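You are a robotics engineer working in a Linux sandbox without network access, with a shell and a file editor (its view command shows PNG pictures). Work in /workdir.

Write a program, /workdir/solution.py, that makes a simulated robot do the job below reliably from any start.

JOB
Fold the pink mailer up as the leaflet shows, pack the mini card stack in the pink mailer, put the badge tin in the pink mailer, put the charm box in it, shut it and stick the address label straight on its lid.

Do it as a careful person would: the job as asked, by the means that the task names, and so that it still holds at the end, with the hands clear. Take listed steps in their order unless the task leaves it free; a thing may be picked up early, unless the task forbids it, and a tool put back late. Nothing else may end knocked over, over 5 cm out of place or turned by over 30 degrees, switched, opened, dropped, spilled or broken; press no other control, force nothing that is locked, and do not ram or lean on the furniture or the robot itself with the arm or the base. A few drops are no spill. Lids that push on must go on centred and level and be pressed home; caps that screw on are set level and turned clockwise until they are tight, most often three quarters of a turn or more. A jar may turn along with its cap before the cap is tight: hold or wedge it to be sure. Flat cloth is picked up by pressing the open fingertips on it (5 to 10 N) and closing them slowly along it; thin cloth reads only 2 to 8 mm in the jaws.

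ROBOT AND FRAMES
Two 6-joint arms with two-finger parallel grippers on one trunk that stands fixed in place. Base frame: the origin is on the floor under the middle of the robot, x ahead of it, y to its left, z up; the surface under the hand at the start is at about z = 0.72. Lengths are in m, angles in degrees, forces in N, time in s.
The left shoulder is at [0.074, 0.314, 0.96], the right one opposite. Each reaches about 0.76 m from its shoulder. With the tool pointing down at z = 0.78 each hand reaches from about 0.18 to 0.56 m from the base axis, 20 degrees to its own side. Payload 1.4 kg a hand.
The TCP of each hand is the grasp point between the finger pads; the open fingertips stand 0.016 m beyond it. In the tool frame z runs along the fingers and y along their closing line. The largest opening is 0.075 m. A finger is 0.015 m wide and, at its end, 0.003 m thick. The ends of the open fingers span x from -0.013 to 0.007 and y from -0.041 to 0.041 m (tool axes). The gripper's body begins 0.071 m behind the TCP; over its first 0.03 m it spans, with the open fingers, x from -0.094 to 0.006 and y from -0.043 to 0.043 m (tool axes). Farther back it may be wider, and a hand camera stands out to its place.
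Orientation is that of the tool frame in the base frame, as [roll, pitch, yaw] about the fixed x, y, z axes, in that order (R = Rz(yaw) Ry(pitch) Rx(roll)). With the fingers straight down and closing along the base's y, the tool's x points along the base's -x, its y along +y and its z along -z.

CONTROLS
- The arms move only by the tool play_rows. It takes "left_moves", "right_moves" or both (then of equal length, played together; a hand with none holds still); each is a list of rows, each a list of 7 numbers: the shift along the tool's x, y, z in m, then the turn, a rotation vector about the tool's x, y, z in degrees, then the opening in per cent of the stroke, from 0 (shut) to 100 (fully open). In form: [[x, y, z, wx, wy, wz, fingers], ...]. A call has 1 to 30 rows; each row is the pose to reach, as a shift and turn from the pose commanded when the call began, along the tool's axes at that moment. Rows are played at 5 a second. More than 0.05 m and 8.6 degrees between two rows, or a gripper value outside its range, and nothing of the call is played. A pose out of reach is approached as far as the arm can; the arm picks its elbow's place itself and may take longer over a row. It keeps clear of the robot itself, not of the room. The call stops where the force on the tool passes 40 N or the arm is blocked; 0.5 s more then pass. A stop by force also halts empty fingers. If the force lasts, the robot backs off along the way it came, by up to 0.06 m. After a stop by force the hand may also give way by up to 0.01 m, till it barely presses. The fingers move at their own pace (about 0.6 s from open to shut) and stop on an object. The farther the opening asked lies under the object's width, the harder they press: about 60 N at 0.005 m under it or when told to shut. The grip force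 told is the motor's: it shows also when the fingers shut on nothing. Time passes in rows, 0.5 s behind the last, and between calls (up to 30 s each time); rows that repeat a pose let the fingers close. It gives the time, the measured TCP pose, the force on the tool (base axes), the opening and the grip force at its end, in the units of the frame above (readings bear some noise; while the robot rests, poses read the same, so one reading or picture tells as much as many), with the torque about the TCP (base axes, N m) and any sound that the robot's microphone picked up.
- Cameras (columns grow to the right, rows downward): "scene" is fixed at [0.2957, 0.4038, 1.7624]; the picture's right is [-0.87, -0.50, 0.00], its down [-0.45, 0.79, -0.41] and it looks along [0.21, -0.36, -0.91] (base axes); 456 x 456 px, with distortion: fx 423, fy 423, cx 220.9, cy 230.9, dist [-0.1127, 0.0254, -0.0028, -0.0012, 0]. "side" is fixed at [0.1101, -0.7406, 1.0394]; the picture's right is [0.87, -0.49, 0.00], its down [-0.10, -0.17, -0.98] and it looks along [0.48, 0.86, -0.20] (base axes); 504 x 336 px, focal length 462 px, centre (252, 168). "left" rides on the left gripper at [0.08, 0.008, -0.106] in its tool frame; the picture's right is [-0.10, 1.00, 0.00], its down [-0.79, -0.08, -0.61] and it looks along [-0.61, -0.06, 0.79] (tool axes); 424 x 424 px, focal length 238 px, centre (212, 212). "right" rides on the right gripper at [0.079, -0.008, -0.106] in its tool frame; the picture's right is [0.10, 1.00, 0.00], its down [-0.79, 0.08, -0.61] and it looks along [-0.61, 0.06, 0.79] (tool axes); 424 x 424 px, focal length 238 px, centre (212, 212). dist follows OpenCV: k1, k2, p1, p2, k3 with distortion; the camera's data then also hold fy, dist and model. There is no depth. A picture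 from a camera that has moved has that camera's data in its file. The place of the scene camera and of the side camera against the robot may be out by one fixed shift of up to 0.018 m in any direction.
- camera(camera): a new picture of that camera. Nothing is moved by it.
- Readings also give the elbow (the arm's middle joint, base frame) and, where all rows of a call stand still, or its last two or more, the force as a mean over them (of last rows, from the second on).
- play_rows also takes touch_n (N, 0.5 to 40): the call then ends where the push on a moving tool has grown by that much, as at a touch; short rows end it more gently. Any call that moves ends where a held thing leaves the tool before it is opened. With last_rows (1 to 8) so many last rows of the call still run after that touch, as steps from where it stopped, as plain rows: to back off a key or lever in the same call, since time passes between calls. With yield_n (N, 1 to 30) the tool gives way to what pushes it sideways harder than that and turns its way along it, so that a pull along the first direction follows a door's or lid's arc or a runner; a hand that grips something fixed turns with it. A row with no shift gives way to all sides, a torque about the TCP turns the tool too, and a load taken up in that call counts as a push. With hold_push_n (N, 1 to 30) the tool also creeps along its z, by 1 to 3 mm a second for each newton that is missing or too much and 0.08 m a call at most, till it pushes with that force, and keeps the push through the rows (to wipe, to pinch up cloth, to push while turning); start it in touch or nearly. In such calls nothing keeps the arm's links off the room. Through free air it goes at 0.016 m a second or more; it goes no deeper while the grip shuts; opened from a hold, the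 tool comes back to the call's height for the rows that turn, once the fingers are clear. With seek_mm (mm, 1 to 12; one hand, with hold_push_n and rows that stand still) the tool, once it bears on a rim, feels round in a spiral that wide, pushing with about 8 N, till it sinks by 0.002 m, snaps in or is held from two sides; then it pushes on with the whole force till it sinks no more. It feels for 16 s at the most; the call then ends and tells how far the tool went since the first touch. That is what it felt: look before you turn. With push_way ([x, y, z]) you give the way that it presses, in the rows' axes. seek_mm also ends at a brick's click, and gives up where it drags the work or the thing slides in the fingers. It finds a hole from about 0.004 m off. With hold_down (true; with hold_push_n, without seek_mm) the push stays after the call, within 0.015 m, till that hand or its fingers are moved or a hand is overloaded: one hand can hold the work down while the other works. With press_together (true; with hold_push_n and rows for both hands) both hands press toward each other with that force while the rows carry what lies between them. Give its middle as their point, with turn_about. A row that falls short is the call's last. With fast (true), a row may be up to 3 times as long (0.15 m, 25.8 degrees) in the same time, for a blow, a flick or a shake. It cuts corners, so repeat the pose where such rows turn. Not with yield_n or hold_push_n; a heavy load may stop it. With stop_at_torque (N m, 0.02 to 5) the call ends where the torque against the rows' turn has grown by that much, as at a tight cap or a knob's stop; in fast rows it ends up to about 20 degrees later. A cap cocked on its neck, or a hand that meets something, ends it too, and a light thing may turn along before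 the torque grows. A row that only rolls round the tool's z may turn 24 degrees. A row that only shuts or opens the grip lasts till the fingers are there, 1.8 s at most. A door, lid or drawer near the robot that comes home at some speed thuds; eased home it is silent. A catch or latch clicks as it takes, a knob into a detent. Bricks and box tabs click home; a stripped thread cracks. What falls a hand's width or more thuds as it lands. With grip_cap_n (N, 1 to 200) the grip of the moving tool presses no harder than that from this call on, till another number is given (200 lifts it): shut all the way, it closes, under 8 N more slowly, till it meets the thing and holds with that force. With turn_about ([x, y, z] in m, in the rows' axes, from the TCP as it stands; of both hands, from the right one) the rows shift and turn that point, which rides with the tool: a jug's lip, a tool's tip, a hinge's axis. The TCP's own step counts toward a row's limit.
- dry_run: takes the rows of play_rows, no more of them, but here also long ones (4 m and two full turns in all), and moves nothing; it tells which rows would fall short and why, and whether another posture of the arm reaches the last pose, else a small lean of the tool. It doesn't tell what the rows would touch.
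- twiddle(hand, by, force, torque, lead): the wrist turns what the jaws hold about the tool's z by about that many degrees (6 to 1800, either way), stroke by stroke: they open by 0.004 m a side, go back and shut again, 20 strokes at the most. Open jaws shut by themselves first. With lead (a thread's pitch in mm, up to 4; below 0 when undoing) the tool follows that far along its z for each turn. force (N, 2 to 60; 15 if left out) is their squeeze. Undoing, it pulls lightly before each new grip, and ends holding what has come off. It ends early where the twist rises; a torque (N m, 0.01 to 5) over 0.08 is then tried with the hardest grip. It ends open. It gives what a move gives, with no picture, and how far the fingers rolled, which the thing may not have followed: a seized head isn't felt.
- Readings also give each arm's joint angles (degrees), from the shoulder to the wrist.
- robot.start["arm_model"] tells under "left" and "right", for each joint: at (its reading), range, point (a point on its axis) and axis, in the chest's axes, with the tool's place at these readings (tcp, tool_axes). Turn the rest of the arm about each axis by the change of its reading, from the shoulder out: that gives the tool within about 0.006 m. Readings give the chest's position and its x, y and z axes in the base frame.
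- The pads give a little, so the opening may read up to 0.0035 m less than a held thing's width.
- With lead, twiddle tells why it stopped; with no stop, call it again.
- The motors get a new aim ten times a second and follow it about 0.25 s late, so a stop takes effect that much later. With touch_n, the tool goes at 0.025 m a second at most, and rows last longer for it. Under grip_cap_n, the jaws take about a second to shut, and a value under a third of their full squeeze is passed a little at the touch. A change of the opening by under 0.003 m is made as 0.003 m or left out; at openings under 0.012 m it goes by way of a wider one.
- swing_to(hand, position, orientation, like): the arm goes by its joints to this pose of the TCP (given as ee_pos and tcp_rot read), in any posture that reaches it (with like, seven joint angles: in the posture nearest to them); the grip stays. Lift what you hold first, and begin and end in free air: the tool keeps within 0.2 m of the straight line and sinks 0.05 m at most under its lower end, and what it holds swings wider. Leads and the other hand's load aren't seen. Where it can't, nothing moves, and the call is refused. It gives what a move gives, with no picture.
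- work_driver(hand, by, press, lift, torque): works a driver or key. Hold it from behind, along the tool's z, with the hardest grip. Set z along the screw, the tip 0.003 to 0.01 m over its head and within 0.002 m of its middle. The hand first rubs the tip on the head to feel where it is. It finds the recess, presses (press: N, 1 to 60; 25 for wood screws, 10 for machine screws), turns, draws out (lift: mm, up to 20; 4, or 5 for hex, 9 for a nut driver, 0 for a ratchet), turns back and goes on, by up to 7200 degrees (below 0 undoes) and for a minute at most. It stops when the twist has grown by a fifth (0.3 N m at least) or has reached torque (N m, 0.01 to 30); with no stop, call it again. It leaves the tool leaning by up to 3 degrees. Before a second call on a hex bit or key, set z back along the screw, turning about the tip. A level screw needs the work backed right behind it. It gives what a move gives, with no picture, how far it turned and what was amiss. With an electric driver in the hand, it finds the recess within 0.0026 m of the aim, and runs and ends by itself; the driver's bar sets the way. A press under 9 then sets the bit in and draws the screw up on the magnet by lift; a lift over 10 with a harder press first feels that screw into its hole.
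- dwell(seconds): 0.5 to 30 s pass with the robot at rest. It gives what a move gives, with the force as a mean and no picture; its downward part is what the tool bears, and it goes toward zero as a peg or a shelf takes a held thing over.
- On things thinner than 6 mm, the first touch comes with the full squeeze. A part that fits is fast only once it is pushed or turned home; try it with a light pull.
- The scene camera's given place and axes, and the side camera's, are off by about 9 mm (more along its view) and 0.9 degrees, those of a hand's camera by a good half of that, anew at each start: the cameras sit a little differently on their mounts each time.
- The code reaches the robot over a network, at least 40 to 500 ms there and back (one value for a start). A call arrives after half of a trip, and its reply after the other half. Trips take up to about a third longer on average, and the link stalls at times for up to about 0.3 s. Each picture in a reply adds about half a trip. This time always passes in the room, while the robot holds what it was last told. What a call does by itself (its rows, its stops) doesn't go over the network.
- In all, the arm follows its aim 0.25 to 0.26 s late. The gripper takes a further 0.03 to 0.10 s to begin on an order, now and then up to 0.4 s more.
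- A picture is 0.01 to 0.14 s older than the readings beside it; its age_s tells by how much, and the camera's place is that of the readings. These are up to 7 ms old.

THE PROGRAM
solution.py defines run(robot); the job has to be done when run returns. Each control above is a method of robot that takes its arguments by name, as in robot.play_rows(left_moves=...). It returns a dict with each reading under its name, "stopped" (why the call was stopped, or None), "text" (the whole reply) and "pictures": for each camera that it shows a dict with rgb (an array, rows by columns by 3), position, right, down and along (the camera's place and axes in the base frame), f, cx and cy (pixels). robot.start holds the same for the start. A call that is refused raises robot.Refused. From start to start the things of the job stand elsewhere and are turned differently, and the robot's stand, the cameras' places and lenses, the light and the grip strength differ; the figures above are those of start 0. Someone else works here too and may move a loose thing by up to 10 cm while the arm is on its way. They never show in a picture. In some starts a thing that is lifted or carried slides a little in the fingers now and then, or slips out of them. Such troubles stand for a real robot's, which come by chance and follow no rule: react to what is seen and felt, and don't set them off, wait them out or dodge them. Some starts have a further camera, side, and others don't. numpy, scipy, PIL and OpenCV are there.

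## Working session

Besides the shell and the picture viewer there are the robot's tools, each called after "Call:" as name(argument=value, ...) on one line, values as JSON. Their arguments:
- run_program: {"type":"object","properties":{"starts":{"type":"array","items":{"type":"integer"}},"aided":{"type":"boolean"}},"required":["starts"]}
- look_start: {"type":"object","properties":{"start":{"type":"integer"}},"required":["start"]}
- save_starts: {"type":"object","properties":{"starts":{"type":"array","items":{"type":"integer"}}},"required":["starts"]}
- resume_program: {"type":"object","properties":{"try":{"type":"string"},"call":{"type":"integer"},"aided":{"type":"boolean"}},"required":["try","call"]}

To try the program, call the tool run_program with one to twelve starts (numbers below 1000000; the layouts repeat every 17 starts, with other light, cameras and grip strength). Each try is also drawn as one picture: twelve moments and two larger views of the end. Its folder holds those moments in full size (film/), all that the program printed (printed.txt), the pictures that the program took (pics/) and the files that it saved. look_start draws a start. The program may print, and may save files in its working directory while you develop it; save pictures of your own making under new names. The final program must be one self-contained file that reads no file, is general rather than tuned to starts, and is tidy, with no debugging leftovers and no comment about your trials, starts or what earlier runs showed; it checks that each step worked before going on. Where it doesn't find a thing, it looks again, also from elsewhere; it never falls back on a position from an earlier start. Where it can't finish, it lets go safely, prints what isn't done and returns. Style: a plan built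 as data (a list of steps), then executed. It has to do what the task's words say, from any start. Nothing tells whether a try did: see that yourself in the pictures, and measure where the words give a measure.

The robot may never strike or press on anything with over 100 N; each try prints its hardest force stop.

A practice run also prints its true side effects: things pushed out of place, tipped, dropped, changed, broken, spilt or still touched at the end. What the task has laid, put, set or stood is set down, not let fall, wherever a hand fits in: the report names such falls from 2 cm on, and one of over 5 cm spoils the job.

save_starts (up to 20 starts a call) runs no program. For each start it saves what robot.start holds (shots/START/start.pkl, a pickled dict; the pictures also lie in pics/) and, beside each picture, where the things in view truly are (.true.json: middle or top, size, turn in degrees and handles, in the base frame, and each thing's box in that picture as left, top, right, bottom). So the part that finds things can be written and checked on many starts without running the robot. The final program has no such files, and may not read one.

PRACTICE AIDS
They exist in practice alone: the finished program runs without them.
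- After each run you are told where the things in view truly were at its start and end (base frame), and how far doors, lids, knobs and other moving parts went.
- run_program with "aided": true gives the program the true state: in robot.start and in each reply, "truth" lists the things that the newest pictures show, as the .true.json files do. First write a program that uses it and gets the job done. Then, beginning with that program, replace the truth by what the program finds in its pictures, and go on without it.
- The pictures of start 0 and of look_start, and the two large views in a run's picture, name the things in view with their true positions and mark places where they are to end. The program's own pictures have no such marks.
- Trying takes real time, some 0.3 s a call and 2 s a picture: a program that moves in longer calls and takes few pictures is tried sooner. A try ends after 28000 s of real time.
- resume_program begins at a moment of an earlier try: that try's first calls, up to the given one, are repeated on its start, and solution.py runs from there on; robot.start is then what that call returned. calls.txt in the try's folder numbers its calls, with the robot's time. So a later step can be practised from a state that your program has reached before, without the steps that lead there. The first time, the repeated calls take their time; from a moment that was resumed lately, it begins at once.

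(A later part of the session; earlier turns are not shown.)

```bash
cd /workdir; cat src/g_pack.py src/h_label.py
```

```text
# ---------------------------------------------------------------- packing

SLACK = 7.0


def carrying(cell, side, *legs):
    """Work of several legs, with free travel between them, in which a hand keeps the same grip on a thing."""
    legs = [[stage._replace(other=ALONE) for stage in leg] for leg in legs]
    cost = sum(cell.rate_alike(side, leg)[1] for leg in legs)
    if not np.isfinite(cost).any():
        raise Trouble(f"no clear way for the {SIDE[side]} hand")
    return Work(cost.min(), side, [[pick(stage, cost.argmin()) for stage in leg] for leg in legs], None, cell.mailer)


def in_mailer(cell, point):
    return (np.abs(apply(inv(cell.mailer.pose), point)[:2]) < (HALF_DEPTH, WING_HINGE)).all()


def pile(cell):
    """The pose of an item set on what lies in the middle of the mailer already, in the mailer's frame."""
    tops = [pose[2, 3] + MAT_TOP + ITEM_HEIGHT for pose in cell.packed.values() if np.linalg.norm(pose[:2, 3]) < 60]
    return flat_pose(7, 0, 90, max(tops + [CARD]) - MAT_TOP)


def fetching(cell, name, lengthwise):
    """Stages that take an item by two sides, and stages that set it on the pile in the mailer, leaning away from the lid."""
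    width, disc = THINGS[name].size[0 if lengthwise else 1], not THINGS[name].ranges[2]
    yaw, nod, cant, fin = grid(range(90 * lengthwise, 360, 30 if disc else 180), range(0, 64, 7), range(-12, 13, 3), (90, -90))
    opening, cost = min(width + 20, OPEN), ((nod - 14) / 14) ** 2 + (cant / 2.5) ** 2 + 8 * lengthwise
    take = skimming(turn(0, cant) @ attitude(0, 0, nod), (MAT_TOP + 3) * UP, 0, opening)
    take = cell.places[name] @ turn(2, yaw) @ shift(z=-0.4 * np.abs(cant)) @ take
    lay = skimming(turn(1, -7) @ attitude(fin, fin, np.minimum(nod, 42)), (MAT_TOP + 5) * UP, 0, width)
    lay = cell.mailer.pose @ shift(*pile(cell)[:3, 3]) @ lay
    over = shift(z=WALL_HEIGHT + 22 - MAT_TOP - pile(cell)[2, 3] + np.maximum(nod - 42, 0)) @ shift(*-6 * cell.mailer.pose[:3, 0]) @ lay
    yielding = cell.mailer.folded({"front wall": 84, "lid": min(cell.mailer.angles["lid"], 0) - 5, "tuck flap": min(cell.mailer.angles["tuck flap"], 0) - 10})
    return ([Stage(shift(z=height) @ take @ shift(z=-back), opening, cell.mailer, (name, "mat"), cost)
             for height, back in ((15, 40), (0, 0), (12, 0), (30, 55))],
            [Stage(poses, width + SLACK, yielding, ("front wall", "back wall", "lid", "base"))
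             for poses in (shift(*-25 * cell.mailer.pose[:3, 0] + 10 * UP) @ over, over, lay)])


def plan_packing(cell, side, name):
    length, width = THINGS[name].size[:2]
    work = easiest(lambda lengthwise: carrying(cell, side, *fetching(cell, name, lengthwise)), (False, True)[:1 + (width < length < OPEN - 10)])
    if work is None:
        raise Trouble(f"the {SIDE[side]} hand cannot get at the {name}")
    return work


def spot(cell, side, name):
    """Find a thing anew: with a hand's camera or, failing that, with the scene camera and the arms out of the way."""
    picture = photograph(cell, side)
    pose = locate(picture, THINGS[name], cell.places[name], (120, 120, THINGS[name].ranges[2]))
    cell.found(picture, name, pose)
    if pose is not None:
        return note_place(cell, name, pose)
    seek(cell, [name])


def approach(cell, side, name):
    """Bring a hand over an item, going by its own camera; gives the stages that take it and those that lay it down."""
    for _ in range(4):
        expected, (take, lay) = cell.places[name], plan_packing(cell, side, name).stages
        cell.travel(side, take[0].poses, take[0].opening)
        spot(cell, side, name)
        if remoteness(expected, cell.places[name]) < 25:
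            if not np.allclose(cell.arms[side].target, take[0].poses, atol=3):
                cell.travel(side, take[0].poses, take[0].opening)
            return [stage._replace(poses=cell.places[name] @ inv(expected) @ stage.poses) for stage in take], lay
    raise Trouble(f"the {name} does not stay where it was seen")


def pack(cell, name):
    side = arranged(cell, lambda side: plan_packing(cell, side, name), (LEFT, RIGHT)).side
    cell.park(-side)
    take, lay = approach(cell, side, name)
    arm, planned = cell.arms[side], lay[0].mailer

    def check_grip():
        if abs(arm.width + SLACK - lay[0].opening) > 6:
            raise Trouble(f"the {name} is not in the fingers")

    rows = cell.track(side, [Way(shift(z=8) @ take[1].poses @ shift(z=-16))], 10)
    cell.play({side: rows + cell.track(side, ways_of(take[1:2]), 4, rows)})
    cell.trace("at", side, SIDE[side])
    cell.move(side, Way(None, 0), rest=6, grip_cap_n=18)
    cell.trace("grip", side, SIDE[side])
    check_grip()
    cell.move(side, *[Way(stage.poses) for stage in take[2:]], pace=12)
    cell.blocks.pop(name)
    cell.carried = side, take
    arm.burden = np.r_[FINGERTIP - (0, 0, 6), THINGS[name].size[0] / 2]
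    cell.travel(side, lay[0].poses, pace=9)
    check_grip()
    look(cell, side)
    lay = following(cell, lay, planned)
    rows = cell.track(side, [Way(lay[1].poses), Way(shift(z=12) @ lay[2].poses)], 8)
    cell.play({side: rows + cell.track(side, [Way(lay[2].poses)], 4, rows)})
    cell.trace("down", side, SIDE[side])
    check_grip()
    cell.move(side, Way(None, lay[0].opening), rest=2, grip_cap_n=200)
    arm.burden, cell.carried = EMPTY, None
    cell.follow(side, lay[1::-1], pace=10)
    cell.move(side, Way(None, OPEN))
    picture = photograph(cell, side)
    pose = locate(picture, THINGS[name], cell.mailer.pose @ pile(cell), (50, 70, THINGS[name].ranges[2]))
    cell.found(picture, name, pose)
    if pose is None or not in_mailer(cell, pose[:3, 3]):
        raise Trouble(f"the {name} is not seen in the mailer")
    cell.packed[name] = inv(cell.mailer.pose) @ pose


def find_item(cell, name):
    """Find an item after a mishap: it may lie in the mailer already."""
    pose = locate(photograph(cell), THINGS[name], cell.mailer.pose @ pile(cell), (40, 70, THINGS[name].ranges[2]))
    if pose is not None and in_mailer(cell, pose[:3, 3]):
        cell.packed[name] = inv(cell.mailer.pose) @ pose
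        cell.blocks.pop(name, None)
    else:
        seek(cell, [name])


# ---------------------------------------------------------------- shutting

def gripping_lid(mailer, side):
    """A stage in which the fingers reach down over the tuck flap and grip the lid."""
    along, tilt, flip = grid(side * vec(0, 25, 50), range(-24, 25, 8), (1, -1))
    return Stage(gripping(mailer.frames()["lid"], LID_DEPTH - 9, along, tilt, flip), 40, mailer, ("lid", "tuck flap"),
                 (tilt / 16) ** 2 + (along / 25) ** 2, FREE, ALONE)


def follow_braced(cell, side, stages, pace, backed=None):
    """Follow stages while the other hand, which grips the work or stands behind it, pushes back as hard."""
    arm, other = cell.arms[side], cell.arms[-side]
    rows = cell.track(side, ways_of(stages), pace)
    levers = apply(arm.true_links(np.array([joints for joints, _, _ in rows]))[-1], FINGERTIP) - apply(other.target, FINGERTIP)
    back = cell.mailer.pose[:3, 0]
    cell.play({side: rows, -side: [(other.aim, other.grip, wrench(-force[:3], lever) if backed is None else wrench(-back * max(force[:3] @ back, 0)))
                                   for (_, _, force), lever in zip(rows, levers)]})


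def fold_wing(cell, side, top=172, seconds=10):
    wing = f"{SIDE[side]} lid wing"
    work = begin(cell, arranged(cell, lambda side: plan_work(cell, side, turning_in(cell.mailer, side, wing, (38, -side * 52), top), 2,
                                                             gripping_lid(cell.mailer, -side)), [side]))
    cell.follow(side, work[:2], pace=9)
    cell.trace("in", side, SIDE[side])
    follow_braced(cell, side, work[2:] + [work[-1]._replace(force=1.3 * work[-1].force)], 9)
    back, rest = eased(cell, work, wing, seconds)
    cell.trace("held", side, "scene")
    follow_braced(cell, side, back, 12)
    cell.mailer = cell.mailer.folded({wing: rest})
    lift_off(cell, side)
    lift_off(cell, -side, 40, 85)
    review(cell, side, span(wing, 0, 120))


def creasing(mailer, side, top):
    """Stages in which the fingers grip the tuck flap from its side and turn it down, leaning the lid back."""
    flap = "tuck flap"
    out, tilt, flip = grid((24, 34), range(20, 111, 10), (1, -1))

    def stage(angle, opening=0.0):
        state = mailer.folded({flap: angle, "lid": mailer.angles["lid"] - 22 * angle / top})
        return Stage(gripping(state.frames()[flap], out, side * 58, side * tilt, flip), opening, state, (flap, f"{SIDE[side]} lid wing"),
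                     ((tilt - 60) / 40) ** 2)

    around = stage(mailer.angles[flap], 34)
    return [around._replace(poses=around.poses @ shift(z=-55)), around] + [stage(angle) for angle in np.linspace(mailer.angles[flap], top, 9)]


def crease_tuck(cell, top=110, seconds=6):
    planned = arranged(cell, lambda side: plan_work(cell, side, creasing(cell.mailer, side, top), 10, gripping_front(cell.mailer, side, 6)), (RIGHT, LEFT))
    side, work = planned.side, begin(cell, planned)
    cell.follow(side, work[:2], pace=7)
    cell.trace("at", side, SIDE[side])
    cell.move(side, Way(None, 0), rest=1, grip_cap_n=200)
    cell.follow(side, work[2:], pace=9)
    cell.trace("turn", side, "scene")
    back, rest = eased(cell, work[2:], "tuck flap", seconds)
    cell.follow(side, back[:-1], pace=12)
    cell.mailer = cell.mailer.folded({"tuck flap": rest})
    lift_off(cell, side, 34)
    lift_off(cell, -side, 34)
    review(cell, side, span("lid", -20, 20), span("tuck flap", 0, 90))


def shutting(mailer, side):
    """Stages that pinch the tuck flap toward the lid, swing both down until the flap is behind the front wall, and press the lid home."""
    flap, nods = "tuck flap", range(-45, 46, 5)
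    ajar, bent, along = mailer.angles["lid"], mailer.angles[flap], side * 10

    def pinch(lid, tuck, out, slack, wall=90):
        lid, tuck = max(lid, ajar), max(tuck, bent)
        state, lean = mailer.folded({"back wall": wall, "lid": lid, flap: tuck}), np.clip(lid - 22, 0, 34)
        frames, point = state.frames(), state.point(flap, out, along, -CARD / 2)
        width = (apply(inv(frames["lid"]), point)[2] + CARD / 2) / cos(lid - lean)
        stage = straddling(state, point, 180, -lean, min(width + slack, OPEN), (flap, "lid", "front wall"), nods)
        across = resistance(flap, tuck, bent) / out
        moment = resistance("lid", lid, ajar) - across * (out + LID_DEPTH * cos(tuck))
        if slack < 0:
            drive = frames["lid"][:3, 2] * moment / (LID_DEPTH + out * cos(tuck) - width * sin(lid - lean))
        else:
            drive = frames[flap][:3, 0] * moment / LID_DEPTH / sin(tuck)
        return stage._replace(force=wrench(across * frames[flap][:3, 2] + drive))

    def press(lid, tuck, lean, opening, force):
        state = mailer.folded({"back wall": 90, "lid": lid, flap: tuck})
        stage = straddling(state, state.point("lid", LID_DEPTH - 36, along, -CARD / 2), 180, -lean, opening, (flap, "lid", "front wall"), nods, -1)
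        return stage._replace(force=wrench(force * state.frames()["lid"][:3, 2]))

    stages = [pinch(*values) for values in ((ajar, bent, 28, OPEN, mailer.angles["back wall"]), (ajar + 4, bent + 12, 32, OPEN), (ajar + 7, 86, 34, OPEN),
                                            (ajar + 11, 108, 35, OPEN), (16, 114, 37, 6), (28, 116, 37, -2), (40, 116, 37, -5), (50, 116, 37, -5),
                                            (58, 116, 37, -5), (66, 112, 37, -4))]
    stages += [press(*values) for values in ((74, 100, 26, 45, 2), (80, 95, 16, 56, 2.5), (86, 92, 8, 70, 3), (91, 90, 5, OPEN, 4), (92, 90, 5, OPEN, 8))]
    clear = shift(*-14 * mailer.frames()[flap][:3, 2]) @ stages[0].poses
    return [Stage(shift(z=height) @ clear, OPEN, mailer, (flap,)) for height in (40, 0)] + stages


def backing(mailer, side):
    """A stage in which the shut fingers stand behind the middle of the back wall."""
    stages = [pushing(mailer, side, "back wall", (out, side * along), mailer.angles["back wall"]) for out, along in ((46, 8), (50, 26))]
    return stages[0]._replace(poses=np.concatenate([stage.poses for stage in stages]), cost=np.r_[stages[0].cost, stages[1].cost + 10], other=ALONE)


LID_IN_DOUBT = [{"lid": 90, "tuck flap": 90}] + [{"lid": lid, "tuck flap": tuck} for lid in range(-8, 90, 4) for tuck in range(40, 111, 20)]


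def shut_lid(cell):
    planned = arranged(cell, lambda side: plan_work(cell, side, shutting(cell.mailer, side), 16, backing(cell.mailer, -side)), (RIGHT, LEFT))
    side, work = planned.side, begin(cell, planned)
    for a, b in ((0, 3), (3, 5), (5, 7), (7, 9), (9, 11), (11, 14), (14, 17)):
        follow_braced(cell, side, work[a:b], 7, vec(1, 1, 0))
        cell.trace("shut", side, "scene")
        cell.trace("back", -side)
    cell.wait(2)
    cell.mailer = work[-1].mailer
    lift_off(cell, -side)
    lift_off(cell, side)
    review(cell, side, LID_IN_DOUBT)
# ---------------------------------------------------------------- labelling

LABEL = "address label"
LABEL_GRIP = shift(14 - LABEL_LENGTH / 2)
BARE_LABEL = Thing([Face(("white", "paper"), *rim(oblong(LABEL_LENGTH, LABEL_WIDTH), 0))], (0, 0, 0), 0, None)


def examine(cell, side, name, distance=200):
    """Bring a hand's camera over a thing and find its place there."""
    for _ in range(3):
        expected, centre = cell.places[name], apply(cell.places[name], vec(0, 0, THINGS[name].size[2]))
        cell.travel(side, overlooking(cell, side, centre, (distance, distance + 40)), OPEN)
        spot(cell, side, name)
        if remoteness(expected, cell.places[name]) < 45:
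            return
    raise Trouble(f"the {name} does not stay where it was seen")


def label_place(mailer):
    """Where the leaflet shows the label on the lid."""
    return mailer.frames()["lid"] @ shift(HALF_DEPTH, -19, -CARD / 2) @ turn(1, 180)


def labelling(cell):
    """Stages that take the label by the end that stands out from the feeder and draw it off, and stages that lay it on the lid."""
    yaw, pitch, fin = grid(range(-40, 41, 10), range(25, 56, 5), (90, -90))
    grips = LABEL_GRIP @ turn(2, yaw) @ attitude(fin, 0, 90 - pitch) @ shift(*-FINGERTIP)
    cost, label = (yaw / 8) ** 2 + ((pitch - 30) / 8) ** 2, cell.places[LABEL] @ shift(z=FEEDER_TOP)
    lid = label_place(cell.mailer)
    return ([Stage(label @ motion @ grips @ shift(z=-back), opening, cell.mailer, touches, cost)
             for motion, back, opening, touches in ((shift(z=5), 45, 36, ()), (shift(), 0, 36, (LABEL,)), (shift(), 0, 0, (LABEL,)),
                                                    (shift(-10, 0, 12), 0, 0, (LABEL,)), (shift(-15, 0, 70), 0, 0, ()))],
            [Stage(lid @ motion @ grips, opening, cell.mailer, ("lid",))
             for motion, opening in ((shift(-3, 0, 75), 0), (shift(-3, 0, 4), 0), (shift(-3, 0, 7), 8), (shift(-20, 0, 7), 8), (shift(-24, 0, 45), 8))])


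def dabbing(mailer, spots, force):
    """A stage in which the shut fingers press on the label at one of some spots, given in its frame."""
    attitudes = flat_pose(0, 0, heading_of(mailer.pose), 0) @ ATTITUDES[-ATTITUDES[:, 2, 2] > cos(50)]
    down = np.concatenate([skimming(attitudes, apply(label_place(mailer), vec(*spot, 0))) for spot in spots])
    return Stage(down, 0, mailer, ("lid",), 8 * (1 + down[:, 2, 2]), wrench(-force * UP), ALONE)


def plan_labelling(cell, side):
    work = carrying(cell, side, *labelling(cell))
    pin = holding(cell, -side, dabbing(cell.mailer, [(24, 0)], 4), work.stages[1])
    return work._replace(effort=work.effort + cell.effort, pin=pin)


def lay_label(cell):
    side = arranged(cell, lambda side: plan_labelling(cell, side), (RIGHT, LEFT)).side
    arm = cell.arms[side]
    cell.park(-side)
    examine(cell, side, LABEL)
    work = plan_labelling(cell, side)
    take, lay = work.stages
    cell.travel(side, take[0].poses, take[0].opening)
    cell.follow(side, take[1:2], pace=6)
    cell.move(side, Way(None, 0), rest=3, grip_cap_n=10)
    cell.follow(side, take[3:4], pace=3)
    cell.follow(side, take[4:], pace=8)
    cell.trace("peeled", side, "scene")
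    cell.carried = side, [take[0], take[1], take[3], take[4]]
    gripped = inv(take[2].poses) @ cell.places[LABEL] @ shift(z=FEEDER_TOP) @ LABEL_GRIP
    pitch = np.degrees(np.arcsin(abs(gripped[2, 2])))
    nominal = gripped @ turn(1, pitch + 4) @ inv(LABEL_GRIP)
    arm.burden = np.r_[nominal[:3, 3], 44]
    cell.travel(side, lay[0].poses, pace=8)
    arm.burden = EMPTY
    cell.travel(-side, standoff(cell.mailer, work.pin), 0)
    picture = look(cell, -side)
    *lay, pin = following(cell, lay + [work.pin], work.mailer)
    if not cell.mock:
        held = locate(picture, BARE_LABEL, arm.pose @ nominal, (25, 25, 30))
        say("   label in hand", picture.rating, held is not None and six_of(inv(arm.pose @ nominal) @ held))
        if held is None:
            raise Trouble("the label is not in the fingers")
        lay = [stage._replace(poses=stage.poses @ nominal @ inv(held) @ arm.pose) for stage in lay]
    cell.move(side, Way(shift(z=50) @ lay[1].poses), pace=8)
    cell.follow(side, lay[1:2], pace=4)
    cell.trace("laid", side, SIDE[-side])
    rows = cell.track(-side, [Way(shift(z=8) @ pin.poses)], 12)
    cell.play({-side: rows + cell.track(-side, [Way(pin.poses), Way(None, None, pin.force)], 4, rows)})
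    cell.trace("pinned", -side, SIDE[-side])
    cell.carried = None
    cell.follow(side, lay[2:3], rest=2, grip_cap_n=200)
    cell.follow(side, lay[3:], pace=5)
    cell.trace("let go", side, SIDE[-side])
    lift_off(cell, -side)


def dabbing_all(mailer):
    dabs = [dabbing(mailer, [spot], 4) for spot in ((0, 0), (-28, 0), (-28, 18), (28, 18), (28, -18), (-28, -18))]
    return [dabs[0]._replace(poses=shift(z=50) @ dabs[0].poses, force=FREE)] + [
        dab._replace(poses=shift(z=height) @ dab.poses, force=share * dab.force) for dab in dabs for height, share in ((14, 0), (4, 0), (0, 1), (14, 0))]


def press_label(cell):
    planned = arranged(cell, lambda side: plan_work(cell, side, dabbing_all(cell.mailer), 24), (LEFT, RIGHT))
    side, work = planned.side, begin(cell, planned)
    cell.follow(side, work, pace=6)
    lift_off(cell, side)
    for hand in SIDE:
        cell.park(hand)
    picture = look(cell)
    if not cell.mock:
        pose = locate(picture, BARE_LABEL, label_place(cell.mailer), (30, 30, 30))
        say("   label on lid", picture.rating, pose is not None and six_of(inv(label_place(cell.mailer)) @ pose))
        if pose is None:
            raise Trouble("the label is not seen on the lid")
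```

```bash
cd /workdir; cat src/k_plan.py src/x_dev.py; cat dev/st.sh
```

```text
# ---------------------------------------------------------------- the plan

Step = namedtuple("Step", "name action arguments done doubts needs", defaults=((), None, (), ()))
ATTEMPTS = 4


def folded(hinge, least):
    return lambda cell: cell.mailer.angles[hinge] >= least


def folding(name, action, arguments, hinge, least, needs=()):
    """A step that is done when a hinge is folded far enough."""
    return Step(name, action, arguments, folded(hinge, least), [span(hinge, 0, least + (20 if hinge in ("front wall", "back wall") and least > 60 else 30))], needs)


def make_plan():
    """The job as a list of steps. After a mishap the steps that one `needs` are checked again, and repeated where they have come undone."""
    loosen_wing = folding("loosen the left wing", pry, ("left lid wing", (LEFT, RIGHT), (-58,), 17, 7, 13), "left lid wing", 14)
    raise_back = folding("raise the back wall", raise_back_wall, (LEFT,), "back wall", 40, [loosen_wing])
    raise_front = folding("raise the front wall", swing_front_wall, (100, 4), "front wall", 38)
    ears = {side: [folding(f"fold the {SIDE[side]} {END[end]} ear in", fold_ear, (side, end), f"{SIDE[side]} {END[end]} ear", 72) for end in END]
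            for side in SIDE}
    plan = [Step("find everything", find_everything),
            Step("slide the blank into reach", bring_to, (ASKEW,)),
            folding("loosen the front wall", pry, ("front wall", (RIGHT, LEFT), (-25, 25, -50, 50), 17, 13, 20, 35), "front wall", 14),
            loosen_wing,
            raise_back,
            folding("crease the back wall", carry_over, (BACK, 141, (3, 8, 12), 30), "back wall", 72, [raise_back]),
            raise_front,
            folding("crease the front wall", carry_over, (FRONT, 138, (3,), 15), "front wall", 68, [raise_front]),
            *ears[RIGHT],
            Step("turn the mailer square", bring_to, (SQUARE,)),
            *ears[LEFT]]
    for side, name in SIDE.items():
        rise = folding(f"raise the {name} outer wall", raise_side, (side,), f"{name} outer wall", 25, ears[side])
        plan += [rise, Step(f"roll the {name} inner wall in", roll_in, (side,), partial(doubled, side), walls_in_doubt(side), [*ears[side], rise])]
    plan += [Step(f"pack the {name}", pack, (name,), lambda cell, name=name: name in cell.packed) for name in ITEMS]
    plan += [folding(f"fold the {name} wing in", fold_wing, (side,), f"{name} lid wing", 85) for side, name in SIDE.items()]
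    crease = folding("crease the tuck flap", crease_tuck, (), "tuck flap", 40)
    return plan + [crease,
                   Step("shut the lid", shut_lid, (), folded("lid", 82), [LID_IN_DOUBT], [crease]),
                   Step("lay the label on the lid", lay_label),
                   Step("press the label on", press_label)]


def put_back(cell):
    """Set a thing that a hand still carries down where it took it."""
    side, (above, taken, *lifted) = cell.carried
    cell.carried = None
    cell.travel(side, lifted[-1].poses, pace=8)
    cell.move(side, *[Way(stage.poses) for stage in lifted[-2::-1] + [taken]], pace=5)
    cell.move(side, Way(None, above.opening), rest=2, grip_cap_n=200)
    cell.follow(side, [above])


def let_go(cell):
    """Free both hands without dropping anything, and take them out of the way."""
    carrier = cell.carried and cell.carried[0]
    for side, arm in sorted(cell.arms.items(), key=lambda pair: -pair[1].target[2, 3]):
        at_mailer = side != carrier and cell.mailer and cell.mailer.distance(apply(arm.pose, FINGERTIP)) < 30
        if at_mailer or arm.target[2, 3] < TABLE + 60:
            with suppress(Trouble):
                lift_off(cell, side, side != carrier and arm.width > 1 and min(arm.width + 22, OPEN), 70)
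    if carrier:
        with suppress(Trouble):
            put_back(cell)
    for side in (*SIDE, *SIDE):
        cell.arms[side].burden = EMPTY
        with suppress(Trouble):
            cell.park(side)


def take_stock(cell, step):
    """After a mishap, see how things stand."""
    if step.action is find_everything:
        return
    doubts = [paths for each in (*step.needs, step) for paths in each.doubts]
    with suppress(Trouble):
        look(cell, None, step.doubts, 30.0)
    with suppress(Trouble):
        review(cell, LEFT if cell.mailer.pose[1, 3] > 0 else RIGHT, *doubts)
    if step.action is pack:
        with suppress(Trouble):
            for side in SIDE:
                cell.park(side)
            find_item(cell, *step.arguments)


def perform(cell, step):
    step.action(cell, *step.arguments)
    if step.done and not step.done(cell):
        raise Trouble("it has not come out as it should")


def execute(cell, plan):
    """Work through a plan; gives the steps that could not be done."""
    todo, mishaps = list(plan), Counter()
    while todo:
        step = todo[0]
        cell.attempt = mishaps[step.name]
        try:
            perform(cell, step)
            todo.pop(0)
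        except (Trouble, cell.robot.Refused) as trouble:
            print(f"Trouble as I tried to {step.name}: {trouble}")
            mishaps[step.name] += 1
            let_go(cell)
            if mishaps[step.name] == ATTEMPTS:
                break
            take_stock(cell, step)
            todo[:1] = [] if step.done and step.done(cell) else [need for need in step.needs if not (need.done and need.done(cell))] + [step]
    return todo


def run(robot):
    cell = Cell(robot)
    undone = execute(cell, make_plan())
    let_go(cell)
    print("Not done: " + ", ".join(dict.fromkeys(step.name for step in undone)) if undone else "The mailer is packed, shut and labelled.")
# ---- development only
import os, pickle, sys, time
np.set_printoptions(precision=1, suppress=True, linewidth=200)
OUT=open('out.txt','w')
def say(*a): print(*a,file=OUT); OUT.flush()
START=int(os.getcwd().split('start')[-1]) if 'start' in os.getcwd() else 0
CAL={6:{LEFT:[.2,.3,.3,2.9,-.1,1.8,17.6,2.9,-5,-.3,-.9,-.1],RIGHT:[-.9,.2,0,.9,-2,-2.8,3.9,2.9,-3.4,.1,-.8,-.2]}}
short=lambda n:''.join(w[0] for w in n.split())
LONG={short(n):n for n in PANELS}
def ang(**a): return {LONG[k]:v for k,v in a.items()}
KEEP=None
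class Dev(Cell):
    told=0; odd=0; n=0; t=0; G=np.eye(4); step=None
    def __init__(s,robot):
        s.mock=type(robot).__name__=='Sim'; s.truth={}
        if s.mock: globals().update(JOINT_SAG=np.zeros(6),JOINT_PLAY=np.zeros(6))
        if robot.start['time_s']>1 and not s.mock:
            import glob
            for f in sorted(glob.glob(f'/workdir/runs/*_start{START}/ck_*.pkl'),reverse=True):
                d=pickle.load(open(f,'rb'))
                if abs(d['t']-robot.start['time_s'])<.01: break
            else: raise SystemExit('no checkpoint')
            blank=pickle.load(open(f'/workdir/shots/{START%17}/start.pkl','rb')); Cell.__init__(s,type('R',(),{'start':blank})); s.robot=robot
            arms=d.pop('arms'); m=d.pop('mailer'); s.blocks={k:Block(*v) for k,v in d.pop('blocks').items()}; s.__dict__.update(d); s.mailer=Mailer(*m); say('resumed',f,s.step)
            for k in SIDE: s.arms[k].__dict__.update(arms[k])
        else: Cell.__init__(s,robot)
        s.note(robot.start)
    def checkpoint(s,step):
        s.step=step
        if s.mock: return
        s.wait(.5); d={k:v for k,v in s.__dict__.items() if k not in('robot',)}
        d.update(arms={k:a.__dict__ for k,a in s.arms.items()},mailer=(s.mailer.pose,s.mailer.angles),blocks={k:(b.pose,b.size) for k,b in s.blocks.items()})
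        pickle.dump(d,open(f'ck_{s.n:04d}.pkl','wb')); say(f'CHECKPOINT #{s.n} t{s.t:.0f} {step}')
    def looked(s,p,m,a,doubts):
        t=s.true_mailer(); d=six_of(inv(t.pose)@m.pose)
        say(f'   look #{s.n} {len(a)} {a.mean() if len(a) else 0:.2f} d{d} moved{six_of(inv(s.mailer.pose)@m.pose)[[0,1,5]]} ±{doubts["pose"]:.1f} '+' '.join(f"{short(n)}={m.angles[n]:.0f}±{v:.0f}({t.angles[n]:.0f})" for n,v in doubts.items() if n!='pose' and(v>1.5 or abs(m.angles[n]-t.angles[n])>2 or abs(m.angles[n]-s.mailer.angles[n])>2)))
        im=p.rgb.copy(); im[p.hidden>0]=im[p.hidden>0]*.8+(0,0,30); im=cv2.resize(im.astype('uint8'),None,fx=1.5,fy=1.5,interpolation=cv2.INTER_CUBIC)[...,::-1].copy()
        e=visible_edges(p,m); o,c=edge_offsets(p,e,3)
        for q,oo,cc in zip(e.pixels,o,c): cv2.circle(im,tuple(int(v) for v in ((q+.5)*1.5-.5)*8),9,(0,160,0) if cc>.4 and abs(oo)<1.5 else (0,255,255) if cc>.4 else (0,0,255),-1,cv2.LINE_AA,3)
        cv2.imwrite(f'look_{s.n:04d}.jpg',im); pickle.dump(dict(rgb=p.rgb.astype('uint8'),hidden=np.packbits(p.hidden>0),pose=p.pose,focal=p.focal,centre=p.centre,distortion=p.distortion,guess=(s.mailer.pose,s.mailer.angles),found=(m.pose,m.angles),true=(t.pose,t.angles)),open(f'look_{s.n:04d}.pkl','wb'))
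    def note(s,r):
        s.fresh=set()
        for t in r.get('truth') or []: n=t['name'].replace('pink mailer ',''); s.truth[n]=t; s.fresh.add(n)
        s.t=r.get('time_s',s.t)
    def call(s,c,**k):
        r=Cell.call(s,c,**k); s.n+=1; s.note(r)
        if TEXT: say('TEXT',s.n,[k for k in r if not k.startswith(('left_','right_'))],[l for l in r['text'].split('\n') if not l.startswith(('left_','right_','chest','time_s'))])
        odd=[l[:140] for l in r.get('text','').split('\n') if l and not l.startswith(('left_','right_','chest','time_s','left joints','right joints','stopped','Pictures','truth')) and 'out of reach' not in l]
        if odd and c!='camera' and (s.odd<6 or any(w in r['text'] for w in('click','thud','sound','crack','hear'))): s.odd+=1; say('   SOUND #%d'%s.n,odd)
        if r.get('stopped') or any('out of reach' in k for k in r): say('   STOP #%d'%s.n,r.get('stopped'),[r[k] for k in r if 'out of reach' in k])
        return r
    def true_mailer(s):
        m=s.truth['pink mailer']; return Mailer(s.G@flat_pose(1000*m['centre'][0],1000*m['centre'][1],m['yaw']+90),{n:t['now'] for n,t in s.truth.items() if n in PANELS})
    def cheat(s,*cams):
        for c in cams: s.call('camera',camera=c)
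        s.mailer=s.true_mailer()
    def show(s,tag,side=None,cam=None,pt=FINGERTIP):
        if cam: s.call('camera',camera=cam)
        m=s.truth['pink mailer']; o=f'#{s.n} t{s.t:.0f} {tag}'
        if side:
            a=s.arms[side]; B=inv(s.mailer.pose); o+=f' tip{apply(B@a.pose,pt)} err{apply(B@a.pose,pt)-apply(B@a.target,pt)} F{B[:3,:3]@a.load} w{a.width:.1f} lag {np.linalg.norm(six_of(inv(a.reading)@a.command).reshape(2,3),axis=1).round()}'
        say(o,'|',np.array(m['centre'])*1000,round(m['yaw']+90,1),m['tilt'],' '.join(f"{short(n)}{'' if n in s.fresh else '~'}={t['now']:.{0 if abs(t['now'])>9 else 1}f}" for n,t in s.truth.items() if 'now' in t and abs(t['now'])>.45))
    def thread(s,side,stages,alike=0): return s.planned(Cell.thread,side,stages,alike)
    def route(s,side,goal,opening):
        t=time.time(); r=Cell.route(s,side,goal,opening)
        if VERBOSE and time.time()-t>1.5: say(f'   route {SIDE[side]} {time.time()-t:.1f}s',len(r))
        return r
    def planned(s,f,side,stages,*a):
        t=time.time()
        try: r=f(s,side,stages,*a)
        except Trouble:
            say('   NO WAY',SIDE[side],np.r_[s.mailer.pose[:2,3],heading_of(s.mailer.pose)].round())
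            for j,st in enumerate(stages if VERBOSE>1 and not s.told else []):
                s.told=1
                q,room=s.arms[side].solve(st.poses); k=(room>1)&np.isfinite(st.cost)
                if not k.any(): say('    ',j,'unreachable',room.max().round(1)); continue
                M=s.margins(side,q[k],pick(st,k)); w=np.min(list(M.values()),0); i=w.argmax(); say('    ',j,'reach',k.sum(),'free',(w>-12).sum(),{n:round(v[i]) for n,v in M.items() if v[i]<0})
            raise
        if VERBOSE:
            w={}; rooms=[]; A=[]
            for j,st in enumerate(picks(stages,r)):
                q,room=s.arms[side].solve(st.poses); rooms.append(room)
                for n,v in s.margins(side,q,st).items():
                    if v<w.get(n,(-1,))[0]: w[n]=(round(float(v)),j)
                R=(inv(flat_pose(0,0,heading_of(s.mailer.pose)))@st.poses)[:3,:3] if s.mailer else st.poses; tw,ln=atan(R[1,2],R[0,2]),np.degrees(np.arccos(np.clip(-R[2,2],-1,1))); U=inv(attitude(0,tw,ln))[:3,:3]@R
                a=f'{wrap(-atan(U[1,0],U[0,0])):.0f}/{tw:.0f}/{ln:.0f}'
                if VERBOSE>2: say('     ',j,q.round(0),room.round(0),a)
                if not A or A[-1]!=a: A.append(a)
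            say(f'   {f.__name__} {SIDE[side]} {time.time()-t:.1f}s room {min(rooms):.0f} effort {s.effort:.0f}',w,' '.join(A if VERBOSE>1 else A[:1]+A[1:][-1:]))
        return r
    def observe(s,tag='',*a,**k):
        if not s.mock: s.call('camera',camera='scene')
        guess=s.mailer; true=s.true_mailer()
        s.mailer=Mailer(true.pose,{**(guess.angles if guess else {}),**{n:a for n,a in true.angles.items() if n in s.fresh}}); s.show(tag)
    def trace(s,tag,side=None,cam=None,pt=FINGERTIP):
        if VERBOSE: s.show(tag,side,None if s.mock else cam,pt)
real_look=look
def look(c,side=None,choices=(),moved=14.0):
    if c.mock and not CALIBRATE: c.cheat(); return None
    try: d=real_look(c,side,choices,moved)
    except Trouble:
        if not RESCUE: raise
        say('   LOOK FAILED'); d=photograph(c,side)
    if RESCUE:
        t=c.true_mailer(); e=six_of(inv(t.pose)@c.mailer.pose); bad={n:a for n,a in t.angles.items() if n in c.fresh and abs(a-c.mailer.angles[n])>8}
        if bad: say('   RESCUE',{short(n):(round(c.mailer.angles[n]),a) for n,a in bad.items()}); c.mailer=c.mailer.folded(bad)
        if np.abs(e).max()>7: say('   RESCUE',e); c.mailer=c.mailer.folded({},t.pose)
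    return d
real_locate=locate
def locate(p,thing,near,ranges):
    c=CELL
    if not c.mock: return real_locate(p,thing,near,ranges)
    name=[n for n in THINGS if THINGS[n] is thing][0]; t=c.truth[name]; p.rating=1; h=heading_of(near)
    return flat_pose(1000*t['centre'][0],1000*t['centre'][1],h+wrap(t['yaw']+90*(name==LABEL)-h,180)*(ranges[2]>0),near[2,3])
def found(s,p,name,pose):
    t=s.truth.get(name); say(f'   found #{s.n}',name,round(p.rating,2),pose is not None and t and np.r_[(inv(s.G)@pose)[:2,3]-1000*np.array(t['centre'][:2]),wrap(heading_of(inv(s.G)@pose)-t['yaw']-90*(name=='address label'),180)])
def things(s):
    B=inv(s.true_mailer().pose)@s.G
    say('   things',*[f"{short(n)}{apply(B,1000*np.array(t['centre'])).round()} {wrap(t['yaw']+heading_of(B),180):.0f}/{t['tilt']:.0f}" for n,t in s.truth.items() if n in ITEMS+(LABEL,)])
Dev.found=found; Dev.things=things
real_find=find_everything
def find_everything(s):
    if s.mock and not CALIBRATE:
        s.cheat()
        for k in SIDE: s.park(k)
        for n,(P,) in pickle.load(open('/workdir/dev/places.pkl','rb'))[s.robot.layout].items(): note_place(s,n,P)
        s.robot.set(**SET); s.wait(.5); s.cheat(); s.station=SQUARE if FROM>11 else ASKEW; return
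    real_find(s); s.G=s.mailer.pose@inv(s.true_mailer().pose)
    for n in THINGS:
        t=s.truth.get(n); P=s.places.get(n)
        if t: say('   ',n,np.r_[(inv(s.G)@P)[:2,3]-1000*np.array(t['centre'][:2]),wrap(heading_of(P)-t['yaw']-90*(n=='address label'),180)])
    say('G',six_of(inv(s.true_mailer().pose)@s.G@s.true_mailer().pose))
real_perform=perform
def perform(c,step):
    say('>>',step.name,'[%.0f min, cpu %.0f s]'%((time.time()-T0)/60,time.process_time())); t=time.time()
    if time.time()-T0>LIMIT*60: raise TimeoutError('time')
    try: real_perform(c,step)
    except (Trouble,c.robot.Refused) as e: say('   TROUBLE',e); c.show('then'); raise
    c.show('done'); step.action in (pack,lay_label,press_label,shut_lid) and c.things(); c.checkpoint(step.name)
T0=time.time(); LIMIT=92; TRIES=3; RESCUE=1; VERBOSE=1; TEXT=0; CALIBRATE=0; FROM=1; TO=99; SET={}
def run(robot):
    import traceback
    global CELL,ATTEMPTS
    CELL=c=Dev(robot); ATTEMPTS=TRIES
    try:
        variant(c); plan=make_plan(); names=[s.name for s in plan]
        undone=execute(c,plan[names.index(c.step)+1:TO] if c.step else plan[:1]+plan[FROM:TO])
        while undone and not c.mock and names.index(undone[0].name)>=names.index('roll the left inner wall in') and undone[1:]:
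            say('SKIP',undone[0].name); undone=execute(c,undone[1:])
        let_go(c); c.mock or c.call('camera',camera='scene'); c.show('END'); say('UNDONE',len(undone),undone and undone[0].name)
    except Exception: say(''.join(traceback.format_exc().splitlines(True)[-7:]))
#!/bin/bash
# st.sh RUN START from-regex to-regex [n]
awk "/^>> $3/{p=1} /^>> $4/{p=0} p" /workdir/runs/$1_start$2/out.txt | grep -v -E "^CHECK|stops so far" | sed -E "s/ (${K:-NONE})~?=[-0-9.]+(±[0-9]+\([-0-9]+\))?//g" | cut -c1-${W:-200} | head -${5:-30}
```

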